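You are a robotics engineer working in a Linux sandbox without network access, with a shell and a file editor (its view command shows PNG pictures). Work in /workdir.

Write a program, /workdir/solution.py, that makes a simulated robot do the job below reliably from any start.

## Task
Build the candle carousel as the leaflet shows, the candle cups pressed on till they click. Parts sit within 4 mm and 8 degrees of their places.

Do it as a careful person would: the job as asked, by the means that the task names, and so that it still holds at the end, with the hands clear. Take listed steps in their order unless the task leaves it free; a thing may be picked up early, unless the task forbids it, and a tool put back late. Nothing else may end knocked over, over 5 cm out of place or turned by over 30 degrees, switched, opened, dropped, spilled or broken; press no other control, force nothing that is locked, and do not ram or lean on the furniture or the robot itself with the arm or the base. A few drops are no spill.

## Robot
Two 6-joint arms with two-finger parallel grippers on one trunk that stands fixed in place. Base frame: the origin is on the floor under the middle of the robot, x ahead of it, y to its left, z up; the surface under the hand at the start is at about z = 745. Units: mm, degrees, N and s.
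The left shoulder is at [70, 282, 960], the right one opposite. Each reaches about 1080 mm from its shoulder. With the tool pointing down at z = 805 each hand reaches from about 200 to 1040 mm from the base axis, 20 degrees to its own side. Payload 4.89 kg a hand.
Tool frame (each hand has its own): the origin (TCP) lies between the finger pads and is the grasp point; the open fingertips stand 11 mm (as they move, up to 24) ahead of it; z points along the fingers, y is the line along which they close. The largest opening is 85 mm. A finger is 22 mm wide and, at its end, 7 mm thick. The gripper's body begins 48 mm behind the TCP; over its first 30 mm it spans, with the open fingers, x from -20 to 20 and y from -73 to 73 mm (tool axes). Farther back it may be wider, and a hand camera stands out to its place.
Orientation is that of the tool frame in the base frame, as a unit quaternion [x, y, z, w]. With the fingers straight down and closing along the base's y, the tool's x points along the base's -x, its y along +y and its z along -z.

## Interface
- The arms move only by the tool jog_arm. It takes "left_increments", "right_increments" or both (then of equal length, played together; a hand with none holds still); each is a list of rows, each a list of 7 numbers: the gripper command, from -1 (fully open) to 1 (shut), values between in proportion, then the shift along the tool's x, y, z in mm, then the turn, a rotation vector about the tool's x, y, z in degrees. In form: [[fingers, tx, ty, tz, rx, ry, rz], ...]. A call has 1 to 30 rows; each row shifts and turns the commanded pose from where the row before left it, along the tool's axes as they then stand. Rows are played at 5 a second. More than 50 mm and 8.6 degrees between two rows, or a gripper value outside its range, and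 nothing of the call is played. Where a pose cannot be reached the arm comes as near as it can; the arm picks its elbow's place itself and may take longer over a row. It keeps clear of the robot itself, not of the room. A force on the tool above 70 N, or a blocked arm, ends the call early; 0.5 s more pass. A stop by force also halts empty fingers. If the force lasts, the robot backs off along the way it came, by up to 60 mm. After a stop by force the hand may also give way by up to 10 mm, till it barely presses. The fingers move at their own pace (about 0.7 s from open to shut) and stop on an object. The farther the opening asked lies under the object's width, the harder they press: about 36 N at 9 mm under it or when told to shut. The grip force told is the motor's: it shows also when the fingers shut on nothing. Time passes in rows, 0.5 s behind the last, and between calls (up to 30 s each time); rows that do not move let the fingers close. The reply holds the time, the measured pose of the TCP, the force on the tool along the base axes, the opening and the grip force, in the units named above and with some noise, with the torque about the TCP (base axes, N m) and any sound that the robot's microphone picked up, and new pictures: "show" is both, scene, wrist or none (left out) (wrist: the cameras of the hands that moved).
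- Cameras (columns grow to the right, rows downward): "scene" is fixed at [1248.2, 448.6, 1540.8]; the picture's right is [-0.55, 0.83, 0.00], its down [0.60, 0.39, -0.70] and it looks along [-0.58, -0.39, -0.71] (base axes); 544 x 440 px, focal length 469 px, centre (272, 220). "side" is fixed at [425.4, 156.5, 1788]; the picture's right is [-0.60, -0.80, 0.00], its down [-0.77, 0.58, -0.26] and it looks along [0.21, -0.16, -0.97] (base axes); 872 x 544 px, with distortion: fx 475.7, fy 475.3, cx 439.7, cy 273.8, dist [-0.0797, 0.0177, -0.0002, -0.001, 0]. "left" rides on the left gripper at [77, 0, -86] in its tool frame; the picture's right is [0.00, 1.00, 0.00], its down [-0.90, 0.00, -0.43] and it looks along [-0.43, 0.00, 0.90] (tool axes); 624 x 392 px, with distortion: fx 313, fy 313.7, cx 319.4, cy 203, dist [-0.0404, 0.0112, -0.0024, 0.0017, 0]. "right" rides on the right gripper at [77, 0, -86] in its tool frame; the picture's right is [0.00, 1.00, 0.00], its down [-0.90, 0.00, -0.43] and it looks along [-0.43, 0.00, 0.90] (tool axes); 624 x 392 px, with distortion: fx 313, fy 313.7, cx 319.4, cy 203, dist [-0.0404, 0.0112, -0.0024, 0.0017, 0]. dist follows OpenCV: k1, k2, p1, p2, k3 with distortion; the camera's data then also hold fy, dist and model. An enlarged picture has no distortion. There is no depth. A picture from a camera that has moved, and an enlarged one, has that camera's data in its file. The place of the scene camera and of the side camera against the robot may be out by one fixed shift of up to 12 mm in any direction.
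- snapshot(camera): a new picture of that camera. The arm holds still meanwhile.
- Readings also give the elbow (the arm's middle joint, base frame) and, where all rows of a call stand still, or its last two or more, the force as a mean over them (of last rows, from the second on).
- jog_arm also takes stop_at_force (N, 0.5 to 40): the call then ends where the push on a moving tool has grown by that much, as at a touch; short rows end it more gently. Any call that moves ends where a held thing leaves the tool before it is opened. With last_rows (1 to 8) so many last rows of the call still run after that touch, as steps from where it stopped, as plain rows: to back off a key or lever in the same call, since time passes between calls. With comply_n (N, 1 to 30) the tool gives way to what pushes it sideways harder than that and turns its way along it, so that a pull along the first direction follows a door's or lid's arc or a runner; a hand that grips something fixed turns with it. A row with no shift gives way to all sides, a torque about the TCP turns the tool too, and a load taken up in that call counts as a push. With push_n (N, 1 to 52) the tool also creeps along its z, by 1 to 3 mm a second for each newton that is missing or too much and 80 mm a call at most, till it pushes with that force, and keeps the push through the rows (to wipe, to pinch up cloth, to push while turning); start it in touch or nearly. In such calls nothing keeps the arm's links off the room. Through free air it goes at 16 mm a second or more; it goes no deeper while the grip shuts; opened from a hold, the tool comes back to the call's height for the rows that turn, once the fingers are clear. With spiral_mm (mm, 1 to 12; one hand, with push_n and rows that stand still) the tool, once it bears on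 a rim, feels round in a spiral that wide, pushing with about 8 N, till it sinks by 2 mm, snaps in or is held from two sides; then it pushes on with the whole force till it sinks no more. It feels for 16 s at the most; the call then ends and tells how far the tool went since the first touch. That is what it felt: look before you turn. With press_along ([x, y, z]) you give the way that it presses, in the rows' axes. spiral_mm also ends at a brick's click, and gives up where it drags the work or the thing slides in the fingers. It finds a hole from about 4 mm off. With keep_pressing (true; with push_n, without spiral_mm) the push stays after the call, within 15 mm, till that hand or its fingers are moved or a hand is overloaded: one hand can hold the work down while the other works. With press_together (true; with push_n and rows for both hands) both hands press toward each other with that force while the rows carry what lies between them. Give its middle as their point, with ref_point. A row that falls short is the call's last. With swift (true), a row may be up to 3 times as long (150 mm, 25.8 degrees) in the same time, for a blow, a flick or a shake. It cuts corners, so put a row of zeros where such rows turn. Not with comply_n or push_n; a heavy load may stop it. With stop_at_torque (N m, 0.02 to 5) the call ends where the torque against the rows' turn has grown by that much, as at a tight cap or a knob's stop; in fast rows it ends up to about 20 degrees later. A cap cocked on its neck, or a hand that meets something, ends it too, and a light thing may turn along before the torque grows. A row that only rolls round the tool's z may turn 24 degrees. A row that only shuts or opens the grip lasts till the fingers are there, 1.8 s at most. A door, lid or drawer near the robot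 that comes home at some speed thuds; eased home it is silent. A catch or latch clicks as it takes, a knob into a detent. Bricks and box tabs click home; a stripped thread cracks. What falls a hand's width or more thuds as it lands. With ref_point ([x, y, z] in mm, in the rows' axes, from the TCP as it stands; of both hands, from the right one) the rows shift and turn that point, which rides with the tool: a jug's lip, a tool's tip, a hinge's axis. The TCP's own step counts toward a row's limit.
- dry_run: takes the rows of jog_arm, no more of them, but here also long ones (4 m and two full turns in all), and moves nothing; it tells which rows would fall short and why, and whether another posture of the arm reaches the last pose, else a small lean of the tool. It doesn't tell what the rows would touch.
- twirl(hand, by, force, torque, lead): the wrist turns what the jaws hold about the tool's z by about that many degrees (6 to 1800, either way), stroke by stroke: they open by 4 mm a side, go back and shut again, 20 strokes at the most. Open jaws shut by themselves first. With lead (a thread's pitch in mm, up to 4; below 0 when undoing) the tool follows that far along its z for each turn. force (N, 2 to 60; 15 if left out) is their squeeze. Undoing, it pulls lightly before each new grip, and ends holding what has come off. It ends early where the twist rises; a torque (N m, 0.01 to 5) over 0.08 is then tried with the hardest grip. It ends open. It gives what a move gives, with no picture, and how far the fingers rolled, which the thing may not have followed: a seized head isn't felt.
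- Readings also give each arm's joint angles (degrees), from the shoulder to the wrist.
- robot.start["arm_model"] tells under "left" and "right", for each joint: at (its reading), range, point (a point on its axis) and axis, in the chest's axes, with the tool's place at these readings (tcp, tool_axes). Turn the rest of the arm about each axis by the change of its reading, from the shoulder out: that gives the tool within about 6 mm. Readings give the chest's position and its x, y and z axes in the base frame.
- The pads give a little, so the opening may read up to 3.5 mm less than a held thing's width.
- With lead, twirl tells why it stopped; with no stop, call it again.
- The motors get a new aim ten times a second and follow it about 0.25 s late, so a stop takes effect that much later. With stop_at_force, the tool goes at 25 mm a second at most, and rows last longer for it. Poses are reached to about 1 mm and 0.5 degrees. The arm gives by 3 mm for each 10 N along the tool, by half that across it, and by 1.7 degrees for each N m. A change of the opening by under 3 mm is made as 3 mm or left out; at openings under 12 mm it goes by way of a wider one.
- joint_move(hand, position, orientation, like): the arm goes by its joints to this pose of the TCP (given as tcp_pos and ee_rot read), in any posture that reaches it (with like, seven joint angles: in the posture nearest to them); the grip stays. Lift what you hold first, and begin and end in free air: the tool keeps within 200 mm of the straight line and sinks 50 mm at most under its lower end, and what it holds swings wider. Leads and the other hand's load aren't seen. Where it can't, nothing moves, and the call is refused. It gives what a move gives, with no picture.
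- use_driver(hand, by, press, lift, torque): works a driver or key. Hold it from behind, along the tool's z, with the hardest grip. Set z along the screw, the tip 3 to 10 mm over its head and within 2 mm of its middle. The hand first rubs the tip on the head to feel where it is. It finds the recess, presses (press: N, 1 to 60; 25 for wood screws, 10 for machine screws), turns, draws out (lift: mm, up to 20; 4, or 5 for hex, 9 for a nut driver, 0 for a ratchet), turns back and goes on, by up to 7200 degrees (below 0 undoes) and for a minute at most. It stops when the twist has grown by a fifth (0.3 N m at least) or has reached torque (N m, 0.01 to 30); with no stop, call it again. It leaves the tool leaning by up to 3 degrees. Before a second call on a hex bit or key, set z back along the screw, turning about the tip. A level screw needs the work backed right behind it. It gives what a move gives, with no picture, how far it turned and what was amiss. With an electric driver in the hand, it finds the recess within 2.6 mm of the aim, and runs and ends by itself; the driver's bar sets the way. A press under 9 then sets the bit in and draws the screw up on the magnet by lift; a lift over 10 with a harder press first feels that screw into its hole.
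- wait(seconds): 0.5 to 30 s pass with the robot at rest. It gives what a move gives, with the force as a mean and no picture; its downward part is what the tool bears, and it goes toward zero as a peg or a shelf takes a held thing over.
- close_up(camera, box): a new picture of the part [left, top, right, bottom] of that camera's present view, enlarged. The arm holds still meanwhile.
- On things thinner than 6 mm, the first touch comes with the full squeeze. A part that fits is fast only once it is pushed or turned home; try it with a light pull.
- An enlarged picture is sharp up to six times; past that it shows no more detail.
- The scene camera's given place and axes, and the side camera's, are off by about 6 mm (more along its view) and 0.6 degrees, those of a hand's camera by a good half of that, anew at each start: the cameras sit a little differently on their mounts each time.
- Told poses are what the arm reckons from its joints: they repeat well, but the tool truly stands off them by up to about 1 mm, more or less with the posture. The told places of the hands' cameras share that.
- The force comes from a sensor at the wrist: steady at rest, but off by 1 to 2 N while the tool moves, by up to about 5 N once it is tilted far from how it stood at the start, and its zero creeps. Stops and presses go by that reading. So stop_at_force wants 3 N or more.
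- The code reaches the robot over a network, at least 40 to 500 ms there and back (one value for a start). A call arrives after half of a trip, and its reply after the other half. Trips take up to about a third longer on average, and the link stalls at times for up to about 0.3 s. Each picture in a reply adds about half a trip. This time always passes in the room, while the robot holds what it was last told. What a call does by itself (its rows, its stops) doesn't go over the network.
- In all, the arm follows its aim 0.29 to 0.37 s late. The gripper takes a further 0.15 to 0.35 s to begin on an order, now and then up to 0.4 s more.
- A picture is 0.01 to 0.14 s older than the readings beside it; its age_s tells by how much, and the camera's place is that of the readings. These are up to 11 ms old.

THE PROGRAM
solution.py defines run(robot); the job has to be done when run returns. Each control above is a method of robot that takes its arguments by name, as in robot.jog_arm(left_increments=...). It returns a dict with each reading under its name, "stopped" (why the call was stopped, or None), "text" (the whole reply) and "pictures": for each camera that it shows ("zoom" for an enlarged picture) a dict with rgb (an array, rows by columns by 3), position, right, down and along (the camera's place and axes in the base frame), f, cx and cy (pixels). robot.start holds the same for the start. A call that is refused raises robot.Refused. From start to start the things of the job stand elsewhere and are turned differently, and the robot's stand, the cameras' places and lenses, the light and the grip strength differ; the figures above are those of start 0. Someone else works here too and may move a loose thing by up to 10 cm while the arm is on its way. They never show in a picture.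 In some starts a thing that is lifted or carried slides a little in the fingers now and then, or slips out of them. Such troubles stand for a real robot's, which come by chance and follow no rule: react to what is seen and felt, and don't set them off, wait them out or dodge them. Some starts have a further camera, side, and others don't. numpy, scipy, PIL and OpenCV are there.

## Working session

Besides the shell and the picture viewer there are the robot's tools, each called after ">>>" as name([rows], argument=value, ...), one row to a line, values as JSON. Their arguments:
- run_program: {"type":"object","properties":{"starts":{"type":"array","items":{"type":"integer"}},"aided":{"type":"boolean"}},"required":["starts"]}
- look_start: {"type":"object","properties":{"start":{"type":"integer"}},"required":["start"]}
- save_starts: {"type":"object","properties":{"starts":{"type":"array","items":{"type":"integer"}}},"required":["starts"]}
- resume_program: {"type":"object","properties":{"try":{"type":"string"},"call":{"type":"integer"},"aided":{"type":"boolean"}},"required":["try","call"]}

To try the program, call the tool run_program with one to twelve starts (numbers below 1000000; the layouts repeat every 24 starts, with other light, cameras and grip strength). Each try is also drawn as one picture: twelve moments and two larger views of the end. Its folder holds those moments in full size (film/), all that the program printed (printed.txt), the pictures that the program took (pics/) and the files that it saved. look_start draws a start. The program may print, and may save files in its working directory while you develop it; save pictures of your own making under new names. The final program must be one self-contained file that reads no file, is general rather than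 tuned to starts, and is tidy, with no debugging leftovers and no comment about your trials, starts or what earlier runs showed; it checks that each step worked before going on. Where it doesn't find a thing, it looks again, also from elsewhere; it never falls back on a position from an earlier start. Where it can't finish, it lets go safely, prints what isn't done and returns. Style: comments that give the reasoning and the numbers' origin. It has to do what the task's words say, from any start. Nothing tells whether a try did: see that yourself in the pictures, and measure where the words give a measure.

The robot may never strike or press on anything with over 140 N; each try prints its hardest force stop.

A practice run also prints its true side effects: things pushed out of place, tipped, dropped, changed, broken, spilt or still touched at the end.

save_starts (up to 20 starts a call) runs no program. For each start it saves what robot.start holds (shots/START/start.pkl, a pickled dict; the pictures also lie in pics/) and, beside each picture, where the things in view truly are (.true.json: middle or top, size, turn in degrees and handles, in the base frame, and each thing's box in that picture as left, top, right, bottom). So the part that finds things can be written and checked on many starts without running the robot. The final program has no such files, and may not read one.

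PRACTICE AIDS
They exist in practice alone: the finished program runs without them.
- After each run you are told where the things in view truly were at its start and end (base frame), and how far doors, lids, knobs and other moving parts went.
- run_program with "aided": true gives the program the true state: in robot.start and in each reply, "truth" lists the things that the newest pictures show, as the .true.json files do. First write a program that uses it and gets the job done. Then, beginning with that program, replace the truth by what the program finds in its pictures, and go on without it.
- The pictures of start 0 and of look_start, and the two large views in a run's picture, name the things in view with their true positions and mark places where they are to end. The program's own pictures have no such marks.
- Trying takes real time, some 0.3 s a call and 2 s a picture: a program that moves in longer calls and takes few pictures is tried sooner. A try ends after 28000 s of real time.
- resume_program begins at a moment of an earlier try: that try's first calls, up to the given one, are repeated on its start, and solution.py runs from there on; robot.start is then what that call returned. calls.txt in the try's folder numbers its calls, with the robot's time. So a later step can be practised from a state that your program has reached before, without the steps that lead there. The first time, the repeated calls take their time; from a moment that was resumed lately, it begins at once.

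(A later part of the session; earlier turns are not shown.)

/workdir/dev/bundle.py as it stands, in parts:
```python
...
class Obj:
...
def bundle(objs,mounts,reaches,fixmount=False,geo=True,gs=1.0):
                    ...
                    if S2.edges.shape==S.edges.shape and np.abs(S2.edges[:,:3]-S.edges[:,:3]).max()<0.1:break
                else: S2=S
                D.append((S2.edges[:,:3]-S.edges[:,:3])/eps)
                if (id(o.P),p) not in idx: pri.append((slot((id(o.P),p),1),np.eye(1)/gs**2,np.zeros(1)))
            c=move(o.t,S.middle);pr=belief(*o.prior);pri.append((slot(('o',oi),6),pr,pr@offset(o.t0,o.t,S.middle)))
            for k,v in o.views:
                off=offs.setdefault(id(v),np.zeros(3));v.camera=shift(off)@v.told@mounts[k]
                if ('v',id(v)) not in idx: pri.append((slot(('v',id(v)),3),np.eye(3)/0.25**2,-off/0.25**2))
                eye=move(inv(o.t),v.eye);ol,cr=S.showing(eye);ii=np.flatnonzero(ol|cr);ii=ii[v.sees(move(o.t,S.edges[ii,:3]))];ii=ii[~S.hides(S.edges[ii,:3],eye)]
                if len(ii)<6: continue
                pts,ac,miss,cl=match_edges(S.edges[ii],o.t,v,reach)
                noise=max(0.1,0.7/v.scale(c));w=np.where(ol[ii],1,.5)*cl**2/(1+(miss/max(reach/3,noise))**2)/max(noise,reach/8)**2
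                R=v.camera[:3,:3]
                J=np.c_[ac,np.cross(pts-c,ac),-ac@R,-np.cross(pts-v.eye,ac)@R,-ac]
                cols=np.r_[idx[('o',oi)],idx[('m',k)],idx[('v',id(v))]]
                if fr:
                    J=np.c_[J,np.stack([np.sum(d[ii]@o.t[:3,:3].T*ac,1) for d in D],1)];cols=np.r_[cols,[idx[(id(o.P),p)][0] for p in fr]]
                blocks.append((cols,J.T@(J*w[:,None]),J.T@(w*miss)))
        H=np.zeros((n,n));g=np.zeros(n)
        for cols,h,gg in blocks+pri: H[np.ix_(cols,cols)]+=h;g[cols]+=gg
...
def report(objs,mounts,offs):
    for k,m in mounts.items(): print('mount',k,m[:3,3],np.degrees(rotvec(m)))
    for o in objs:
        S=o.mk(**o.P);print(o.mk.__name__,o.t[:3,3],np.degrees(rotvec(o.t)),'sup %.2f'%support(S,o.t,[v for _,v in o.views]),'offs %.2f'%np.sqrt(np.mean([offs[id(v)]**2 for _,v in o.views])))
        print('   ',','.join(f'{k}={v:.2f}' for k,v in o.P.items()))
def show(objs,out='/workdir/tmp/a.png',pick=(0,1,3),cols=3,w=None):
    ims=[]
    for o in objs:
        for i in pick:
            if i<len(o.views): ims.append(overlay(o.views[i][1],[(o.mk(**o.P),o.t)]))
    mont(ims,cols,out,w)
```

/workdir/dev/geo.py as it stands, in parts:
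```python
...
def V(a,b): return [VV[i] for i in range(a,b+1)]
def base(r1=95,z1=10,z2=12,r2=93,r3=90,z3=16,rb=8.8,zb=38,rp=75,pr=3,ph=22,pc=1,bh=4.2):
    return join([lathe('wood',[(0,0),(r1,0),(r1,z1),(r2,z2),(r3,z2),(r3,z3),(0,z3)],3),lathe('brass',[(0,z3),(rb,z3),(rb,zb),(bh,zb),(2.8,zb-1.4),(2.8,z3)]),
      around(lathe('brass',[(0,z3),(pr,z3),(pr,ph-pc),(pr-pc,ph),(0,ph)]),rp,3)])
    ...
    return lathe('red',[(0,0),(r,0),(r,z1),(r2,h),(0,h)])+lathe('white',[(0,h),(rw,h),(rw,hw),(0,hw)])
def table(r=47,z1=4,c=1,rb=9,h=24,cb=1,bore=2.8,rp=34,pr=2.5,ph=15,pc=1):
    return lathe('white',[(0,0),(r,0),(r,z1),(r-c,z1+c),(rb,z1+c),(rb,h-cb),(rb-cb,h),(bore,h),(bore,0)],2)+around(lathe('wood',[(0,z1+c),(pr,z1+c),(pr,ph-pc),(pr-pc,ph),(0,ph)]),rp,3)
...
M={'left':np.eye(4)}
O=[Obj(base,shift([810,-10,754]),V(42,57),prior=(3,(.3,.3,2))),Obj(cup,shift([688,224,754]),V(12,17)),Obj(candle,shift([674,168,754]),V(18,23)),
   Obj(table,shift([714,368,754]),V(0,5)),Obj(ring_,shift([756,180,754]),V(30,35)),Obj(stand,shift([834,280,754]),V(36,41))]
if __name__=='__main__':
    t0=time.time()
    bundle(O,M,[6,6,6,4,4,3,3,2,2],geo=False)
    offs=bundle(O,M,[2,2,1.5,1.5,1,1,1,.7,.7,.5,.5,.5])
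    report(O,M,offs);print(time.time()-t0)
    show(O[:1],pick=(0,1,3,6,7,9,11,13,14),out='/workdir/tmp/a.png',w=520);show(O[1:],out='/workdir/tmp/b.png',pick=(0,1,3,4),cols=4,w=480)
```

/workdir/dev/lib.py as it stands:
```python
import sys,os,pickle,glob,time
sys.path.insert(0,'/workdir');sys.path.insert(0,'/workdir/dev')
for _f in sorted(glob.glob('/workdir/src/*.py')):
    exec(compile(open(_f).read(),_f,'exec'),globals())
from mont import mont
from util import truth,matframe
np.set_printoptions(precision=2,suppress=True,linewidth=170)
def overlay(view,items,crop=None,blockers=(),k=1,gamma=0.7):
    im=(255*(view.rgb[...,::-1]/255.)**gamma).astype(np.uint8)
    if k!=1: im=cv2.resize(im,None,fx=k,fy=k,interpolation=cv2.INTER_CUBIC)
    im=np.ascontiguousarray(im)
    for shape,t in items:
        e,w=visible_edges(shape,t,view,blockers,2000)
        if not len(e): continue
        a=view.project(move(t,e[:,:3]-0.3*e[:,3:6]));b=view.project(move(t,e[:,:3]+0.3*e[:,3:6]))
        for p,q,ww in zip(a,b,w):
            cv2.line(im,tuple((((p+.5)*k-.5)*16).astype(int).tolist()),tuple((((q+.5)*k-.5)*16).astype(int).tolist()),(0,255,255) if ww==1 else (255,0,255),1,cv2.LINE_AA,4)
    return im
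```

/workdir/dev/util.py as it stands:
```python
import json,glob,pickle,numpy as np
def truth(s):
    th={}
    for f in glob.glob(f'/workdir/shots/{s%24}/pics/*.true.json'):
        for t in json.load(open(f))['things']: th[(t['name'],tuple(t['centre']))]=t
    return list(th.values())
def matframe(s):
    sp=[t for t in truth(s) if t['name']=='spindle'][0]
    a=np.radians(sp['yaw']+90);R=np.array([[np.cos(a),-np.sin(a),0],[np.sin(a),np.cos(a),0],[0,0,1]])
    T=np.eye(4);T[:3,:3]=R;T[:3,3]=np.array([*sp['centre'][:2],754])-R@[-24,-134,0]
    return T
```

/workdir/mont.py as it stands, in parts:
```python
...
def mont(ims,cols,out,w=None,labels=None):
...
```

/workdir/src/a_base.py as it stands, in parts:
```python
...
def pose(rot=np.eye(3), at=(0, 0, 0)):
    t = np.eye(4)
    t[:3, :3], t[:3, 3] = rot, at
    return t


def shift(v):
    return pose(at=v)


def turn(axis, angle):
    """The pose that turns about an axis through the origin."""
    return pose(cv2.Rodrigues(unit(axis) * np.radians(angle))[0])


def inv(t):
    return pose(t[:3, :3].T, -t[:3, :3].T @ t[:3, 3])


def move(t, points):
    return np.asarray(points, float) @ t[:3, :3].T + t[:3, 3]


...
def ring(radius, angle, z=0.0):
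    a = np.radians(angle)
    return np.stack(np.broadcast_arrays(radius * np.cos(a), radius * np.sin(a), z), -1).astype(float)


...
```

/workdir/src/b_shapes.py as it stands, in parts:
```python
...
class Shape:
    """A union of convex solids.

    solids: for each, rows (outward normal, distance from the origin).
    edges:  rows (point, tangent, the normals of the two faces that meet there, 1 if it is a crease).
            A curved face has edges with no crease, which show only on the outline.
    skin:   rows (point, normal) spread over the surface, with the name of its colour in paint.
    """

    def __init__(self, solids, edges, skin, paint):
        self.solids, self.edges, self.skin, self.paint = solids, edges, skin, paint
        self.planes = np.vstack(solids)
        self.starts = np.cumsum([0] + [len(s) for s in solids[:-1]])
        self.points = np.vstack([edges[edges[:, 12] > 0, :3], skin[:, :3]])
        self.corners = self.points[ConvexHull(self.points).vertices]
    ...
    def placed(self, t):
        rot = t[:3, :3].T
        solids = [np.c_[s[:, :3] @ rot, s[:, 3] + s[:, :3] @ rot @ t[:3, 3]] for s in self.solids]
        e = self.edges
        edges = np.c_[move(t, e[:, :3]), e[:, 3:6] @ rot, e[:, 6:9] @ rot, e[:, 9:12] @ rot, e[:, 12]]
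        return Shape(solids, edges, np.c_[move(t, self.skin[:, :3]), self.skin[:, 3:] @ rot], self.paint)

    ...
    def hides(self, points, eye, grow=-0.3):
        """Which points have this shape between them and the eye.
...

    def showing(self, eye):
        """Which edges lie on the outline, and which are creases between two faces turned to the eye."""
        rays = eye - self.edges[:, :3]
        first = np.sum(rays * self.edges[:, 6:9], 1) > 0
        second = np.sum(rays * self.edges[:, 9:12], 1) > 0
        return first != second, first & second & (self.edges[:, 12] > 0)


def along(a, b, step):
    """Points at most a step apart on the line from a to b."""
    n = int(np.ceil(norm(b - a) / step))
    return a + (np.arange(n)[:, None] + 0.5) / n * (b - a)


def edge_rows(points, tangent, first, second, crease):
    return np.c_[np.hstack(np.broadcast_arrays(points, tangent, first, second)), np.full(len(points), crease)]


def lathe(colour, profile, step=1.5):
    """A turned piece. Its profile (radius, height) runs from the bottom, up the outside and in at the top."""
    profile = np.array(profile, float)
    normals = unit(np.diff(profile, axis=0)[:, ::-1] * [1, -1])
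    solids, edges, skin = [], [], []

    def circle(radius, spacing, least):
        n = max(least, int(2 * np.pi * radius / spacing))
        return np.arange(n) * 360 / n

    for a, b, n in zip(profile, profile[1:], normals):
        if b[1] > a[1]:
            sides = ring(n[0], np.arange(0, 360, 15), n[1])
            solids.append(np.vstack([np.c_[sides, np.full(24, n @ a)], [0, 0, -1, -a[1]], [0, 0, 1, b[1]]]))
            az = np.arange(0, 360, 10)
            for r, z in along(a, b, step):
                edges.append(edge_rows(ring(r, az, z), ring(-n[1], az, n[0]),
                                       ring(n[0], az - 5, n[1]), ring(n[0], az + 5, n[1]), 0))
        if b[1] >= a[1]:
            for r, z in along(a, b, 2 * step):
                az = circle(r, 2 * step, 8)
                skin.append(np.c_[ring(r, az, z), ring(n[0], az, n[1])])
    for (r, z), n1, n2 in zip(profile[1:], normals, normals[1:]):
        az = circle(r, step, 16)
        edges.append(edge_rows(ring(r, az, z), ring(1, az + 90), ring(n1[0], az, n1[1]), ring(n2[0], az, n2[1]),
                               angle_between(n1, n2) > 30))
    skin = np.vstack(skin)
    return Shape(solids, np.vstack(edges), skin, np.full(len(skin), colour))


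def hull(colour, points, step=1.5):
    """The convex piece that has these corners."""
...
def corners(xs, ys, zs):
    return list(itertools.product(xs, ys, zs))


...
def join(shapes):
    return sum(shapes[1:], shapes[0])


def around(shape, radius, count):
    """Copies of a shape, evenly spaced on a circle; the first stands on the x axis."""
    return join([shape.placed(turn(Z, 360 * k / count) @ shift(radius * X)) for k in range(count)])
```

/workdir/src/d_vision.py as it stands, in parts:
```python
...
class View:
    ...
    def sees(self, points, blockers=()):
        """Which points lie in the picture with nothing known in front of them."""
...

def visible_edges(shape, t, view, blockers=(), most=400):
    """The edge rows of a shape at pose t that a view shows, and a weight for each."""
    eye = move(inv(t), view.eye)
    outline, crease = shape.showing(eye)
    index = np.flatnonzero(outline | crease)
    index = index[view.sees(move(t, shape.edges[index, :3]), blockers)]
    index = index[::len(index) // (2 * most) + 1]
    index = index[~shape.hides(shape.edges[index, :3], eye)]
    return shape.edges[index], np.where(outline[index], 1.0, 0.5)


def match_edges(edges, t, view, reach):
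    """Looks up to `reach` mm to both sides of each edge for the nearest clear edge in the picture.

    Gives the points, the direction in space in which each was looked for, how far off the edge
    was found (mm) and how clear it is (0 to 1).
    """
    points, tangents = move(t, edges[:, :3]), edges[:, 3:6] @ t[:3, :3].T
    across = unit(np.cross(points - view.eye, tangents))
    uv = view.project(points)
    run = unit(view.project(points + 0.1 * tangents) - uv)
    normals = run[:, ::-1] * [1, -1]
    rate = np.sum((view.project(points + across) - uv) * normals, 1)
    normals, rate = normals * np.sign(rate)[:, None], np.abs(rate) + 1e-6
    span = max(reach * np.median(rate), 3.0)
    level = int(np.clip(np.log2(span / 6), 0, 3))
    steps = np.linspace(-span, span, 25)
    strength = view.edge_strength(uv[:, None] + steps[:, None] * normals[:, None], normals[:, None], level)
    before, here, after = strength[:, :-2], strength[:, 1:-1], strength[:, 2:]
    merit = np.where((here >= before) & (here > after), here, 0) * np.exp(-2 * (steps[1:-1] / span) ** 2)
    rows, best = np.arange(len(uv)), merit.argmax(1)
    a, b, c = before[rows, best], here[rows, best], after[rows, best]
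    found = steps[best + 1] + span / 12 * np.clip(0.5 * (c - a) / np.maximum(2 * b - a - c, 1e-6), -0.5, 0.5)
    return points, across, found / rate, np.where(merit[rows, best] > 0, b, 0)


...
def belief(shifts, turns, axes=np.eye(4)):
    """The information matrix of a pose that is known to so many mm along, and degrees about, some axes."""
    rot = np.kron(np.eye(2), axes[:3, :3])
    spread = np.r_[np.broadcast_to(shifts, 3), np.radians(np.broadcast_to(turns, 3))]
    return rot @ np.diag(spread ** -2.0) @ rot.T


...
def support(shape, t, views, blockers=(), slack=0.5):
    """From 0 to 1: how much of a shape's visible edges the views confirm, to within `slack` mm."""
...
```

View /workdir/tmp/b.png

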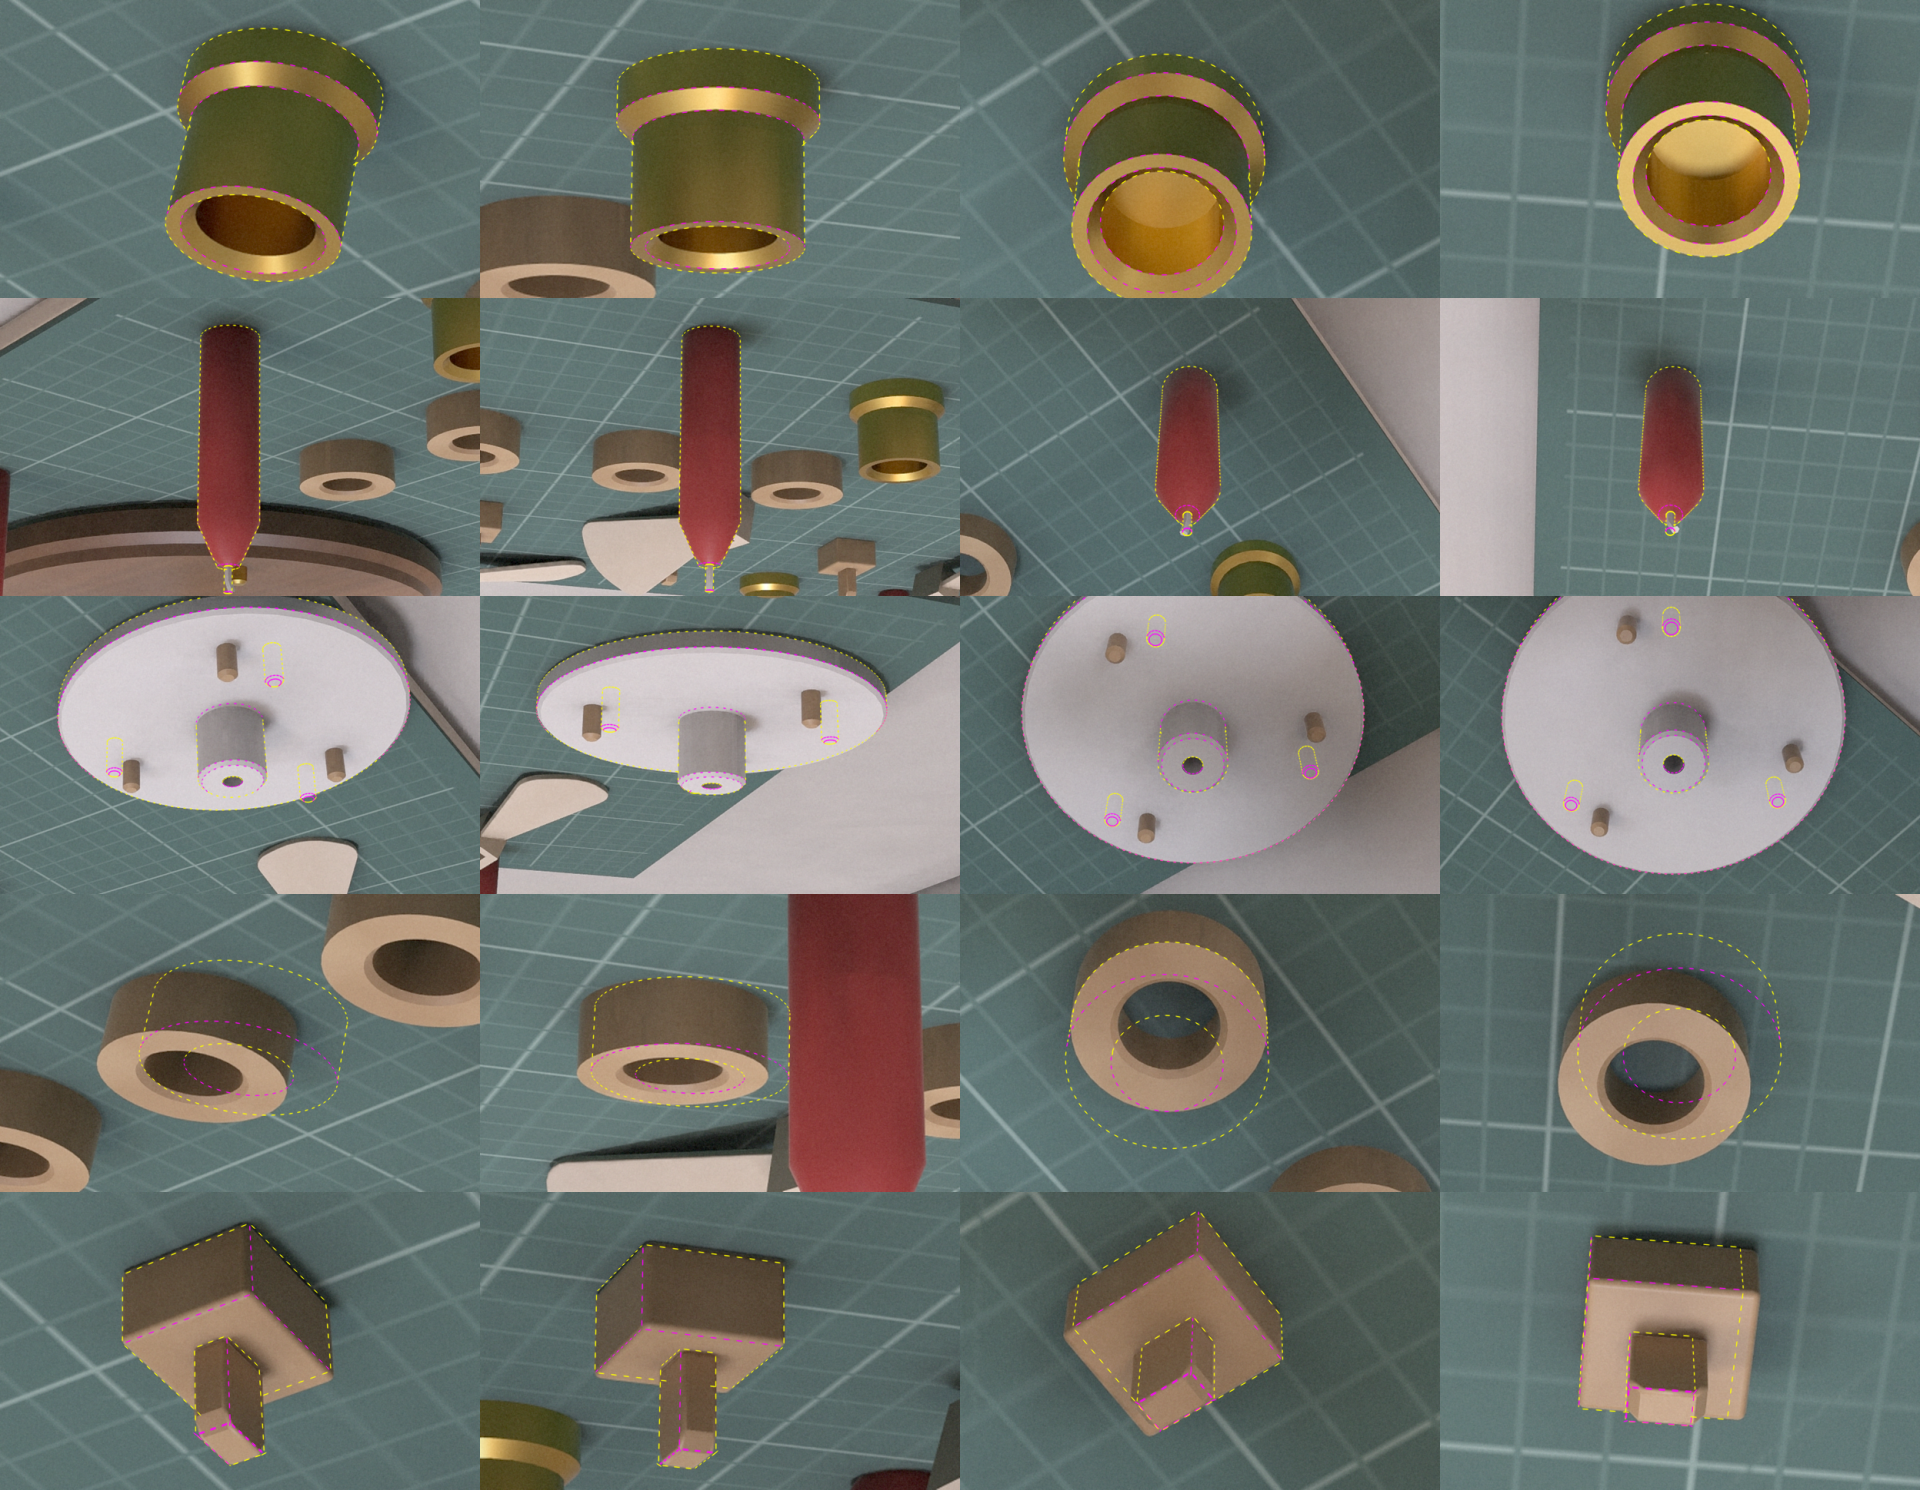

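```bash
cd /workdir && python3 - <<'E'
s=open('src/b_shapes.py').read()
s=s.replace('''    edges:  rows (point, tangent, the normals of the two faces that meet there, 1 if it is a crease).
            A curved face has edges with no crease, which show only on the outline.
''','''    edges:  rows (point, tangent, the normals of the two faces that meet there, 1 if it is a crease,
            the radius if they are strips of one curved face). With no crease it shows only on the outline.
''')
s=s.replace("e[:, 9:12] @ rot, e[:, 12]]","e[:, 9:12] @ rot, e[:, 12:]]")
a=s.index("    def showing(self, eye):");b=s.index("def along(")
s=s[:a]+'''    def showing(self, eye):
        """The edges on the outline and the creases between faces turned to the eye.

        Gives their points, their tangents and weights: a crease counts half, as the light may hide it.
        """
        rays = eye - self.edges[:, :3]
        first = np.einsum("ij,ij->i", rays, self.edges[:, 6:9])
        second = np.einsum("ij,ij->i", rays, self.edges[:, 9:12])
        outline = first * second < 0
        keep = outline | (first > 0) & (self.edges[:, 12] > 0)
        e, first, second, outline = self.edges[keep], first[keep], second[keep], outline[keep]
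        # On a curved face the outline runs where the normal is square to the ray, between two strips.
        between = np.where(outline, first / (first - second + 1e-12) - 0.5, 0) * e[:, 13]
        return e[:, :3] + between[:, None] * (e[:, 9:12] - e[:, 6:9]), e[:, 3:6], np.where(outline, 1.0, 0.5)


'''+s[b:]
s=s.replace('''def edge_rows(points, tangent, first, second, crease):
    return np.c_[np.hstack(np.broadcast_arrays(points, tangent, first, second)), np.full(len(points), crease)]''','''def edge_rows(points, tangent, first, second, crease, radius=0.0):
    return np.c_[np.hstack(np.broadcast_arrays(points, tangent, first, second)),
                 np.tile([crease, radius], (len(points), 1))]''')
s=s.replace("ring(n[0], az + 5, n[1]), 0))","ring(n[0], az + 5, n[1]), 0, r / n[0]))")
open('src/b_shapes.py','w').write(s)
s=open('src/d_vision.py').read()
a=s.index("def visible_edges");b=s.index("def match_edges")
s=s[:a]+'''def visible_edges(shape, t, view, blockers=()):
    """The edges that a view shows of a shape at pose t, as rows (point, tangent), and their weights."""
    eye = move(inv(t), view.eye)
    points, tangents, weights = shape.showing(eye)
    index = np.flatnonzero(view.sees(move(t, points), blockers))
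    index = index[::len(index) // 800 + 1]
    index = index[~shape.hides(points[index], eye)]
    return np.c_[points, tangents][index], weights[index]


'''+s[b:]
open('src/d_vision.py','w').write(s)
s=open('dev/lib.py').read().replace(",blockers,2000)",",blockers)");open('dev/lib.py','w').write(s)
s=open('dev/bundle.py').read()
s=s.replace("ol,cr=S.showing(eye);ii=np.flatnonzero(ol|cr);ii=ii[v.sees(move(o.t,S.edges[ii,:3]))];ii=ii[~S.hides(S.edges[ii,:3],eye)]",
"""pp,tt,ww=S.showing(eye);rr=eye-S.edges[:,:3];f1=np.sum(rr*S.edges[:,6:9],1);f2=np.sum(rr*S.edges[:,9:12],1);ii=np.flatnonzero((f1*f2<0)|(f1>0)&(S.edges[:,12]>0))
                kk=v.sees(move(o.t,pp))&~S.hides(pp,eye);ii=ii[kk];ww=ww[kk]""")
s=s.replace("match_edges(S.edges[ii],o.t","match_edges(np.c_[pp,tt][kk],o.t").replace("np.where(ol[ii],1,.5)*cl","ww*cl")
open('dev/bundle.py','w').write(s)
s=open('dev/geo.py').read()
s=s.replace("r1=95,z1=10,z2=12,r2=93,r3=90,z3=16,rb=8.8,zb=38,rp=75,pr=3,ph=22,pc=1","r1=94,z1=10,z2=12,r2=92,r3=88,z3=18,rb=9,zb=39,rp=74,pr=3,ph=24,pc=1")
s=s.replace("shift([756,180,754])","shift([757,184,755])").replace("shift([688,224,754])","shift([693,226.7,755])").replace("shift([810,-10,754])","shift([810,-10,755])").replace("[714,368,754]","[714,368,755]").replace("[674,168,754]","[674,168,755]")
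s=s.replace(",Obj(ring_,shift([757,184,755]),V(30,35)),Obj(stand,shift([834,280,754]),V(36,41))]","]").replace("[6,6,6,4,4,3,3,2,2]","[4,4,3,3,2,2]").replace("ph=15,pc=1):","ph=14,pc=1):").replace("rp=34","rp=33")
s=s.replace("    bundle(O,M,[4","    M['left']=pose(at=[1.7,0,-.6])\n    bundle(O,M,[4").replace("[2,2,1.5,1.5,1,1,1,.7,.7,.5,.5,.5]","[1.5,1,1,1,.7,.7,.5,.5,.5]").replace("pick=(0,1,3,6,7,9,11,13,14)","pick=(0,1,7,9,11,13)")
open('dev/geo.py','w').write(s)
E
cd dev && python3 geo.py
```

```text
mount left [ 1.61 -0.04  0.03] [-0.2   0.06 -0.27]
base [809.68 -10.52 754.8 ] [-0.13  0.07 -0.03] sup 0.84 offs 0.20
    r1=92.76,z1=10.33,z2=10.90,r2=92.85,r3=87.86,z3=17.89,rb=8.90,zb=38.65,rp=73.97,pr=2.92,ph=23.78,pc=1.00,bh=3.61
cup [692.88 226.69 754.63] [-0.11 -0.08 -2.38] sup 0.98 offs 0.18
    r1=12.45,z1=4.86,r2=10.49,z2=7.05,h=20.94,r3=8.70,r4=7.23,z4=19.30
candle [673.77 167.55 755.64] [-0.09  0.04 -3.35] sup 0.89 offs 0.23
    r=6.88,z1=45.08,r2=2.44,h=55.11,rw=0.88,hw=60.90
table [713.87 367.57 755.61] [-0.17 -0.03  7.56] sup 0.66 offs 0.15
    r=46.88,z1=4.02,c=1.02,rb=8.98,h=22.98,cb=1.00,bore=2.60,rp=33.04,pr=3.01,ph=14.32,pc=1.65
8.25942611694336
```

View /workdir/tmp/a.png

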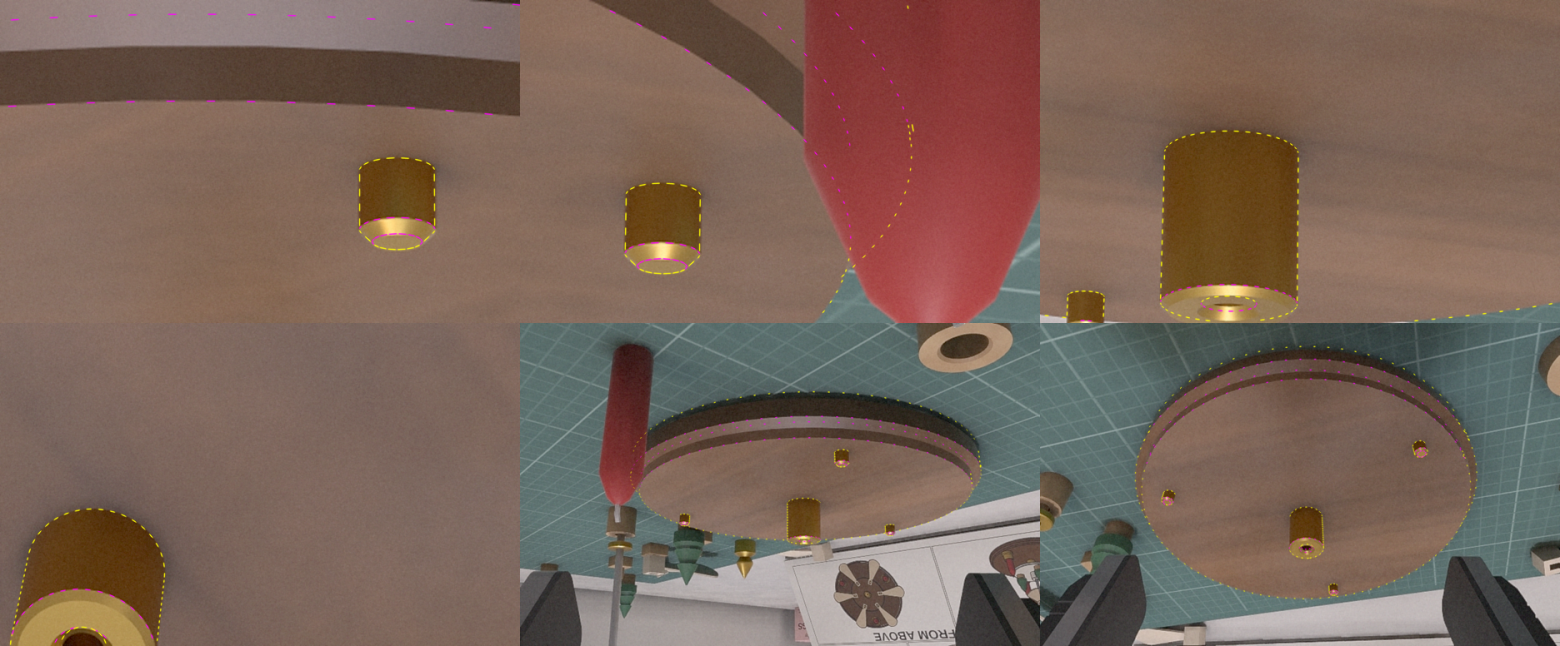

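```bash
cd /workdir && cat > dev/geo2.py <<'E'
from geo import *
def base(r1=93,z1=10,z2=13,r3=88,z3=18,rb=9,zb=39,cb=1,rp=74,pr=2.95,ph=24,pc=1,bh=3.7):
    return join([lathe('wood',[(0,0),(r1,0),(r1,z1),(r3,z2),(r3,z3),(0,z3)],3),lathe('brass',[(0,z3),(rb,z3),(rb,zb-cb),(rb-cb,zb),(bh,zb),(2.7,zb-1),(2.7,z3)]),
      around(lathe('brass',[(0,z3),(pr,z3),(pr,ph-pc),(pr-pc,ph),(0,ph)]),rp,3)])
def hub(r=46,z1=4,c=1,rb=10,h=24,cb=1,pr=2.5,ph=32,pc=1,rp=38,l=4.2,w=2,t=17,tc=1):
    z=z1+c
    return join([lathe('wood',[(0,0),(r,0),(r,z1),(r-c,z),(rb,z),(rb,h-cb),(rb-cb,h),(0,h)],2),lathe('brass',[(0,h),(pr,h),(pr,ph-pc),(pr-pc,ph),(0,ph)]),
      around(hull('wood',corners((-l,l),(-w,w),(z,t-tc))+corners((tc-l,l-tc),(tc-w,w-tc),[t])),rp,6)])
def tree(r0=8.5,z0=11,r1=11,z1=19,r2=7.5,z2=22,r3=9.7,z3=24.5,r4=5.5,z4=33,r5=7.2,z5=34.5,r6=.6,h=49):
    return lathe('wood',[(0,0),(r0,0),(r0,z0),(0,z0)])+lathe('green',[(0,z0),(r1,z0),(r1,z1),(r2,z2),(r3,z3),(r4,z4),(r5,z5),(r6,h),(0,h)])
def finial(r0=9,z0=10.5,r1=4,z1=14,r2=7,z2=19,r3=.5,h=32):
    return lathe('brass',[(0,0),(r0,0),(r0,z0),(r1,z1),(r2,z2),(r3,h),(0,h)])
def spindle(r=2.5,z0=24,rc=8,z1=28,z2=136.5,rt=1,h=140,rh=9.5,zh=18):
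    return lathe('steel',[(0,0),(r,0),(r,z2),(rt,h),(0,h)])+lathe('brass',[(0,z0),(rc,z0),(rc,z1),(0,z1)])+lathe('wood',[(0,0),(rh,0),(rh,zh),(0,zh)])
def vane(l=6.75,w=5.75,h=16,sl=4.5,sw=2.3,zc=8,pitch=30,th=1.5,w0=5.5,x1=55,w1=15,x2=60,w2=14,x3=63.5,w3=10,x4=65.6,w4=4):
    out=[(x,s*y,z) for x,y in((l,w0),(x1,w1),(x2,w2),(x3,w3),(x4,w4)) for s in(-1,1) for z in(-th,th)]
    blade=hull('beige',out).placed(shift([0,0,zc])@turn(X,pitch))
    blk=box('beige',(-l,l),(-w,w),(0,h));sl_=box('beige',(-sl,sl),(-sw,sw),(0,h))
    e=sl_.edges[np.abs(sl_.edges[:,5])<.5].copy();up=np.sign(e[:,2]-h/2)[:,None]*Z;e[:,6:9]=up;e[:,9:12]=up
    return Shape(blk.solids,np.vstack([blk.edges,e]),blk.skin,blk.paint)+blade
def best(mk,ts,views,M,reach=3):
    S=mk();vs=[v for _,v in views]
    for k,v in views:v.camera=v.told@M[k]
    r=[fit(S,t,vs,belief(5,10),reach) for t in ts];s=[support(S,t,vs) for t in r];i=int(np.argmax(s));print(mk.__name__,np.round(s,2));return r[i]
if __name__=='__main__':
    M={'left':pose(cv2.Rodrigues(np.radians([-.2,.06,-.27]))[0],[1.6,0,0]),'right':np.eye(4)}
    tt=best(table,[shift([714,368,755])@turn(Z,a) for a in range(0,120,10)],V(0,5),M)
    th=best(hub,[shift([648,-320,755])@turn(Z,a) for a in range(0,60,10)],V(58,63),M)
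    OR=[Obj(hub,th,V(58,63)),Obj(tree,shift([796,-387,755]),V(64,69)),Obj(finial,shift([886,-166,755]),V(75,79)),Obj(spindle,shift([766,-144,755]),V(80,90),prior=(5,(2,2,10)))]
    O=[Obj(base,shift([810,-10,755]),V(42,57),prior=(3,(.3,.3,2))),Obj(table,tt,V(0,5))]+OR
    bundle(OR,M,[4,4,3,3,2,2,1.5],geo=False)
    offs=bundle(O,M,[1.5,1.5,1,1,1,.7,.7,.5,.5,.5])
    report(O,M,offs)
    pickle.dump(M,open('/workdir/tmp/M48.pkl','wb'))
    show(O[1:],out='/workdir/tmp/b.png',pick=(0,1,3),cols=4,w=480)
E
cd dev && python3 geo2.py
```

```text
table [0.59 0.6  0.62 0.84 0.62 0.59 0.59 0.59 0.59 0.59 0.59 0.59]
hub [0.25 0.26 0.3  0.39 0.28 0.24]
mount left [ 1.58 -0.43 -0.09] [-0.25  0.08 -0.28]
mount right [-0.39  3.97  0.96] [0.24 0.36 0.27]
base [809.68 -10.45 754.65] [-0.12  0.06 -0.01] sup 0.85 offs 0.19
    r1=92.93,z1=10.72,z2=13.40,r3=87.98,z3=17.84,rb=8.92,zb=39.70,cb=1.00,rp=74.03,pr=2.92,ph=23.73,pc=1.00,bh=4.10
table [713.8  367.64 755.43] [-0.16 -0.01 30.82] sup 0.91 offs 0.13
    r=46.92,z1=4.02,c=1.02,rb=9.00,h=22.99,cb=1.01,bore=2.60,rp=32.95,pr=2.38,ph=13.89,pc=0.92
hub [ 648.93 -320.84  754.63] [-0.08  0.01 28.77] sup 0.86 offs 0.16
    r=45.84,z1=4.47,c=0.96,rb=9.89,h=23.46,cb=0.54,pr=2.41,ph=31.35,pc=0.91,rp=36.95,l=3.73,w=1.97,t=16.12,tc=-0.03
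tree [ 796.84 -388.01  754.36] [-0.11 -0.03 -0.4 ] sup 0.80 offs 0.12
    r0=8.49,z0=11.95,r1=10.89,z1=19.98,r2=9.12,z2=23.96,r3=9.70,z3=24.83,r4=5.72,z4=33.06,r5=7.11,z5=34.83,r6=0.56,h=48.85
finial [ 886.86 -166.88  754.56] [ 0.04 -0.17  1.29] sup 0.94 offs 0.19
    r0=8.97,z0=10.60,r1=4.66,z1=13.72,r2=7.26,z2=18.80,r3=0.54,h=31.61
spindle [ 765.5  -146.03  756.08] [-0.9  1.3 -0.5] sup 0.87 offs 0.36
    r=2.48,z0=24.45,rc=7.89,z1=27.34,z2=135.34,rt=1.02,h=138.29,rh=9.45,zh=17.20
```

View /workdir/tmp/b.png

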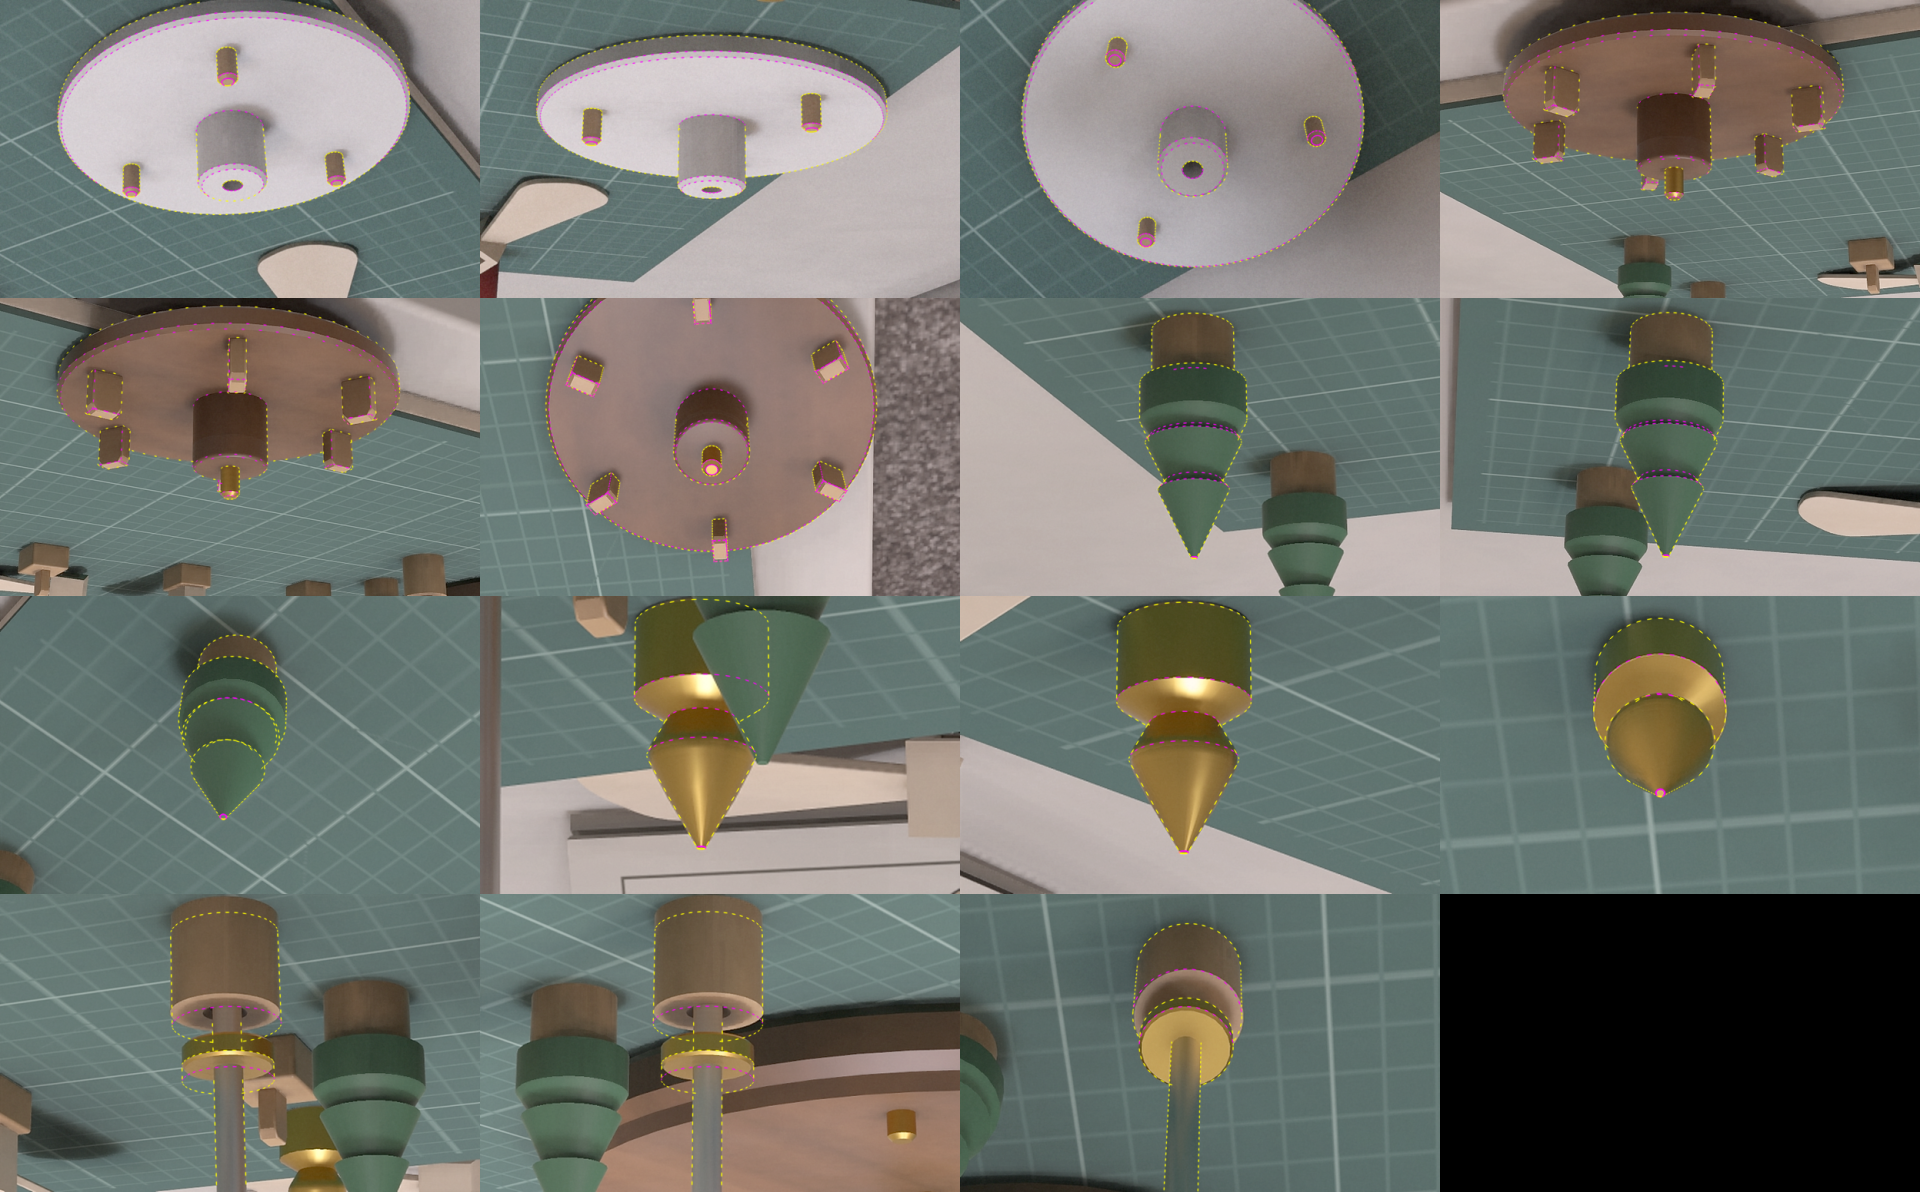

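```bash
cd /workdir && cat > dev/geo3.py <<'E'
from geo2 import *
M=pickle.load(open('/workdir/tmp/M48.pkl','rb'))
def spindle(r=2.5,z0=22,rc=8,z1=25,z2=137,rt=1,h=140):
    return lathe('steel',[(0,0),(r,0),(r,z2),(rt,h),(0,h)])+lathe('brass',[(0,z0),(rc,z0),(rc,z1),(0,z1)])
def holder(r=9.5,h=16,r2=8.2,r3=4.6,z3=13):
    return lathe('wood',[(0,0),(r,0),(r,h),(r2,h),(r3,z3),(r3,0)])
def hub(r=46,z1=4.5,c=1,rb=10,h=23.5,cb=.6,pr=2.4,ph=31.5,pc=1,rp=37,l=4,w=2,t=17.5,tc=1):
    z=z1+c
    return join([lathe('wood',[(0,0),(r,0),(r,z1),(r-c,z),(rb,z),(rb,h-cb),(rb-cb,h),(0,h)],2),lathe('brass',[(0,h),(pr,h),(pr,ph-pc),(pr-pc,ph),(0,ph)]),
      around(hull('wood',corners((-l,l),(-w,w),(z,t-tc))+corners((tc-l,l-tc),(tc-w,w-tc),[t])),rp,6)])
def tree(r0=8.5,z0=12,r1=11,z1=19,r2=8,z2=24,r3=9.8,z3=24.8,r4=5.5,z4=34,r5=7.2,z5=34.8,r6=.55,h=49):
    return lathe('wood',[(0,0),(r0,0),(r0,z0),(0,z0)])+lathe('green',[(0,z0),(r1,z0),(r1,z1),(r2,z2),(r3,z3),(r4,z4),(r5,z5),(r6,h),(0,h)])
def vp(c,yaw,roll): return shift(c)@turn(Z,yaw)@turn(X,roll)@shift([-29.5,0,-8])
tv=best(vane,[vp([826,338,760],159+a,r) for a in(0,180) for r in(-27,27)],V(24,29),M,4)
tv2=best(lambda:vane(pitch=-30),[vp([826,338,760],159+a,r) for a in(0,180) for r in(-27,27)],V(24,29),M,4)
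ts=best(vane,[vp([864,-231,771],-2+a,0) for a in(0,180)],V(70,74),M,4)
ts2=best(lambda:vane(pitch=-30),[vp([864,-231,771],-2+a,0) for a in(0,180)],V(70,74),M,4)
for t in(tv,tv2,ts,ts2):print(t[:3,3],t[:3,0],t[:3,2])
O=[Obj(spindle,shift([765.5,-146,754.5])@turn([-.9,1.3,0],1.5),V(80,90),prior=(3,(2,2,10))),Obj(holder,shift([765.5,-146,754.5]),V(80,85)),Obj(hub,shift([649,-320.8,754.6])@turn(Z,28.8),V(58,63)),Obj(tree,shift([796.8,-388,754.4]),V(64,69))]
bundle(O,M,[2,1.5,1],geo=False,fixmount=True)
offs=bundle(O,M,[1,.7,.7,.5,.5,.5],fixmount=True);report(O,M,offs)
ims=[overlay(VV[i][1],[(o.mk(**o.P),o.t) for o in O[:2]]) for i in(81,87)]+[overlay(VV[59][1],[(hub(**O[2].P),O[2].t)],k=2)[60:448,30:654],overlay(VV[65][1],[(tree(**O[3].P),O[3].t)])]
ims+=[overlay(VV[27][1],[(vane(),tv)]),overlay(VV[27][1],[(vane(pitch=-30),tv2)]),overlay(VV[71][1],[(vane(),ts)]),overlay(VV[71][1],[(vane(pitch=-30),ts2)])]
mont(ims,3,'/workdir/tmp/b.png')
E
cd dev && python3 geo3.py
```

```text
vane [0.53 0.26 0.24 0.23]
<lambda> [0.35 0.45 0.25 0.23]
vane [0.53 0.17]
<lambda> [0.39 0.22]
[854.89 330.1  756.9 ] [-0.94  0.34 -0.11] [-0.24 -0.38  0.89]
[852.01 322.61 755.46] [-0.93  0.37 -0.08] [0.12 0.48 0.87]
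[ 834.69 -231.39  763.99] [ 1.   -0.03 -0.04] [0.04 0.02 1.  ]
[ 835.89 -230.53  763.27] [ 1.    0.01 -0.05] [ 0.05 -0.02  1.  ]
mount left [ 1.58 -0.43 -0.09] [-0.25  0.08 -0.28]
mount right [-0.39  3.97  0.96] [0.24 0.36 0.27]
spindle [ 765.96 -145.85  754.31] [-0.8   1.1  -0.04] sup 0.76 offs 0.20
    r=2.49,z0=23.02,rc=7.93,z1=24.26,z2=137.09,rt=1.02,h=140.08
holder [ 765.86 -145.9   754.16] [-0.09 -0.08  0.01] sup 0.90 offs 0.20
    r=9.51,h=17.93,r2=9.48,r3=4.60,z3=13.00
hub [ 648.94 -320.84  754.64] [-0.08  0.02 28.76] sup 0.85 offs 0.17
    r=45.84,z1=4.46,c=0.96,rb=9.90,h=23.38,cb=0.43,pr=2.40,ph=31.33,pc=0.90,rp=36.96,l=3.73,w=1.97,t=16.63,tc=0.63
tree [ 796.85 -388.02  754.34] [-0.12 -0.02  0.42] sup 0.82 offs 0.11
    r0=8.48,z0=11.96,r1=10.89,z1=19.98,r2=9.53,z2=24.76,r3=9.70,z3=24.84,r4=5.22,z4=34.03,r5=7.10,z5=34.83,r6=0.57,h=48.85
```

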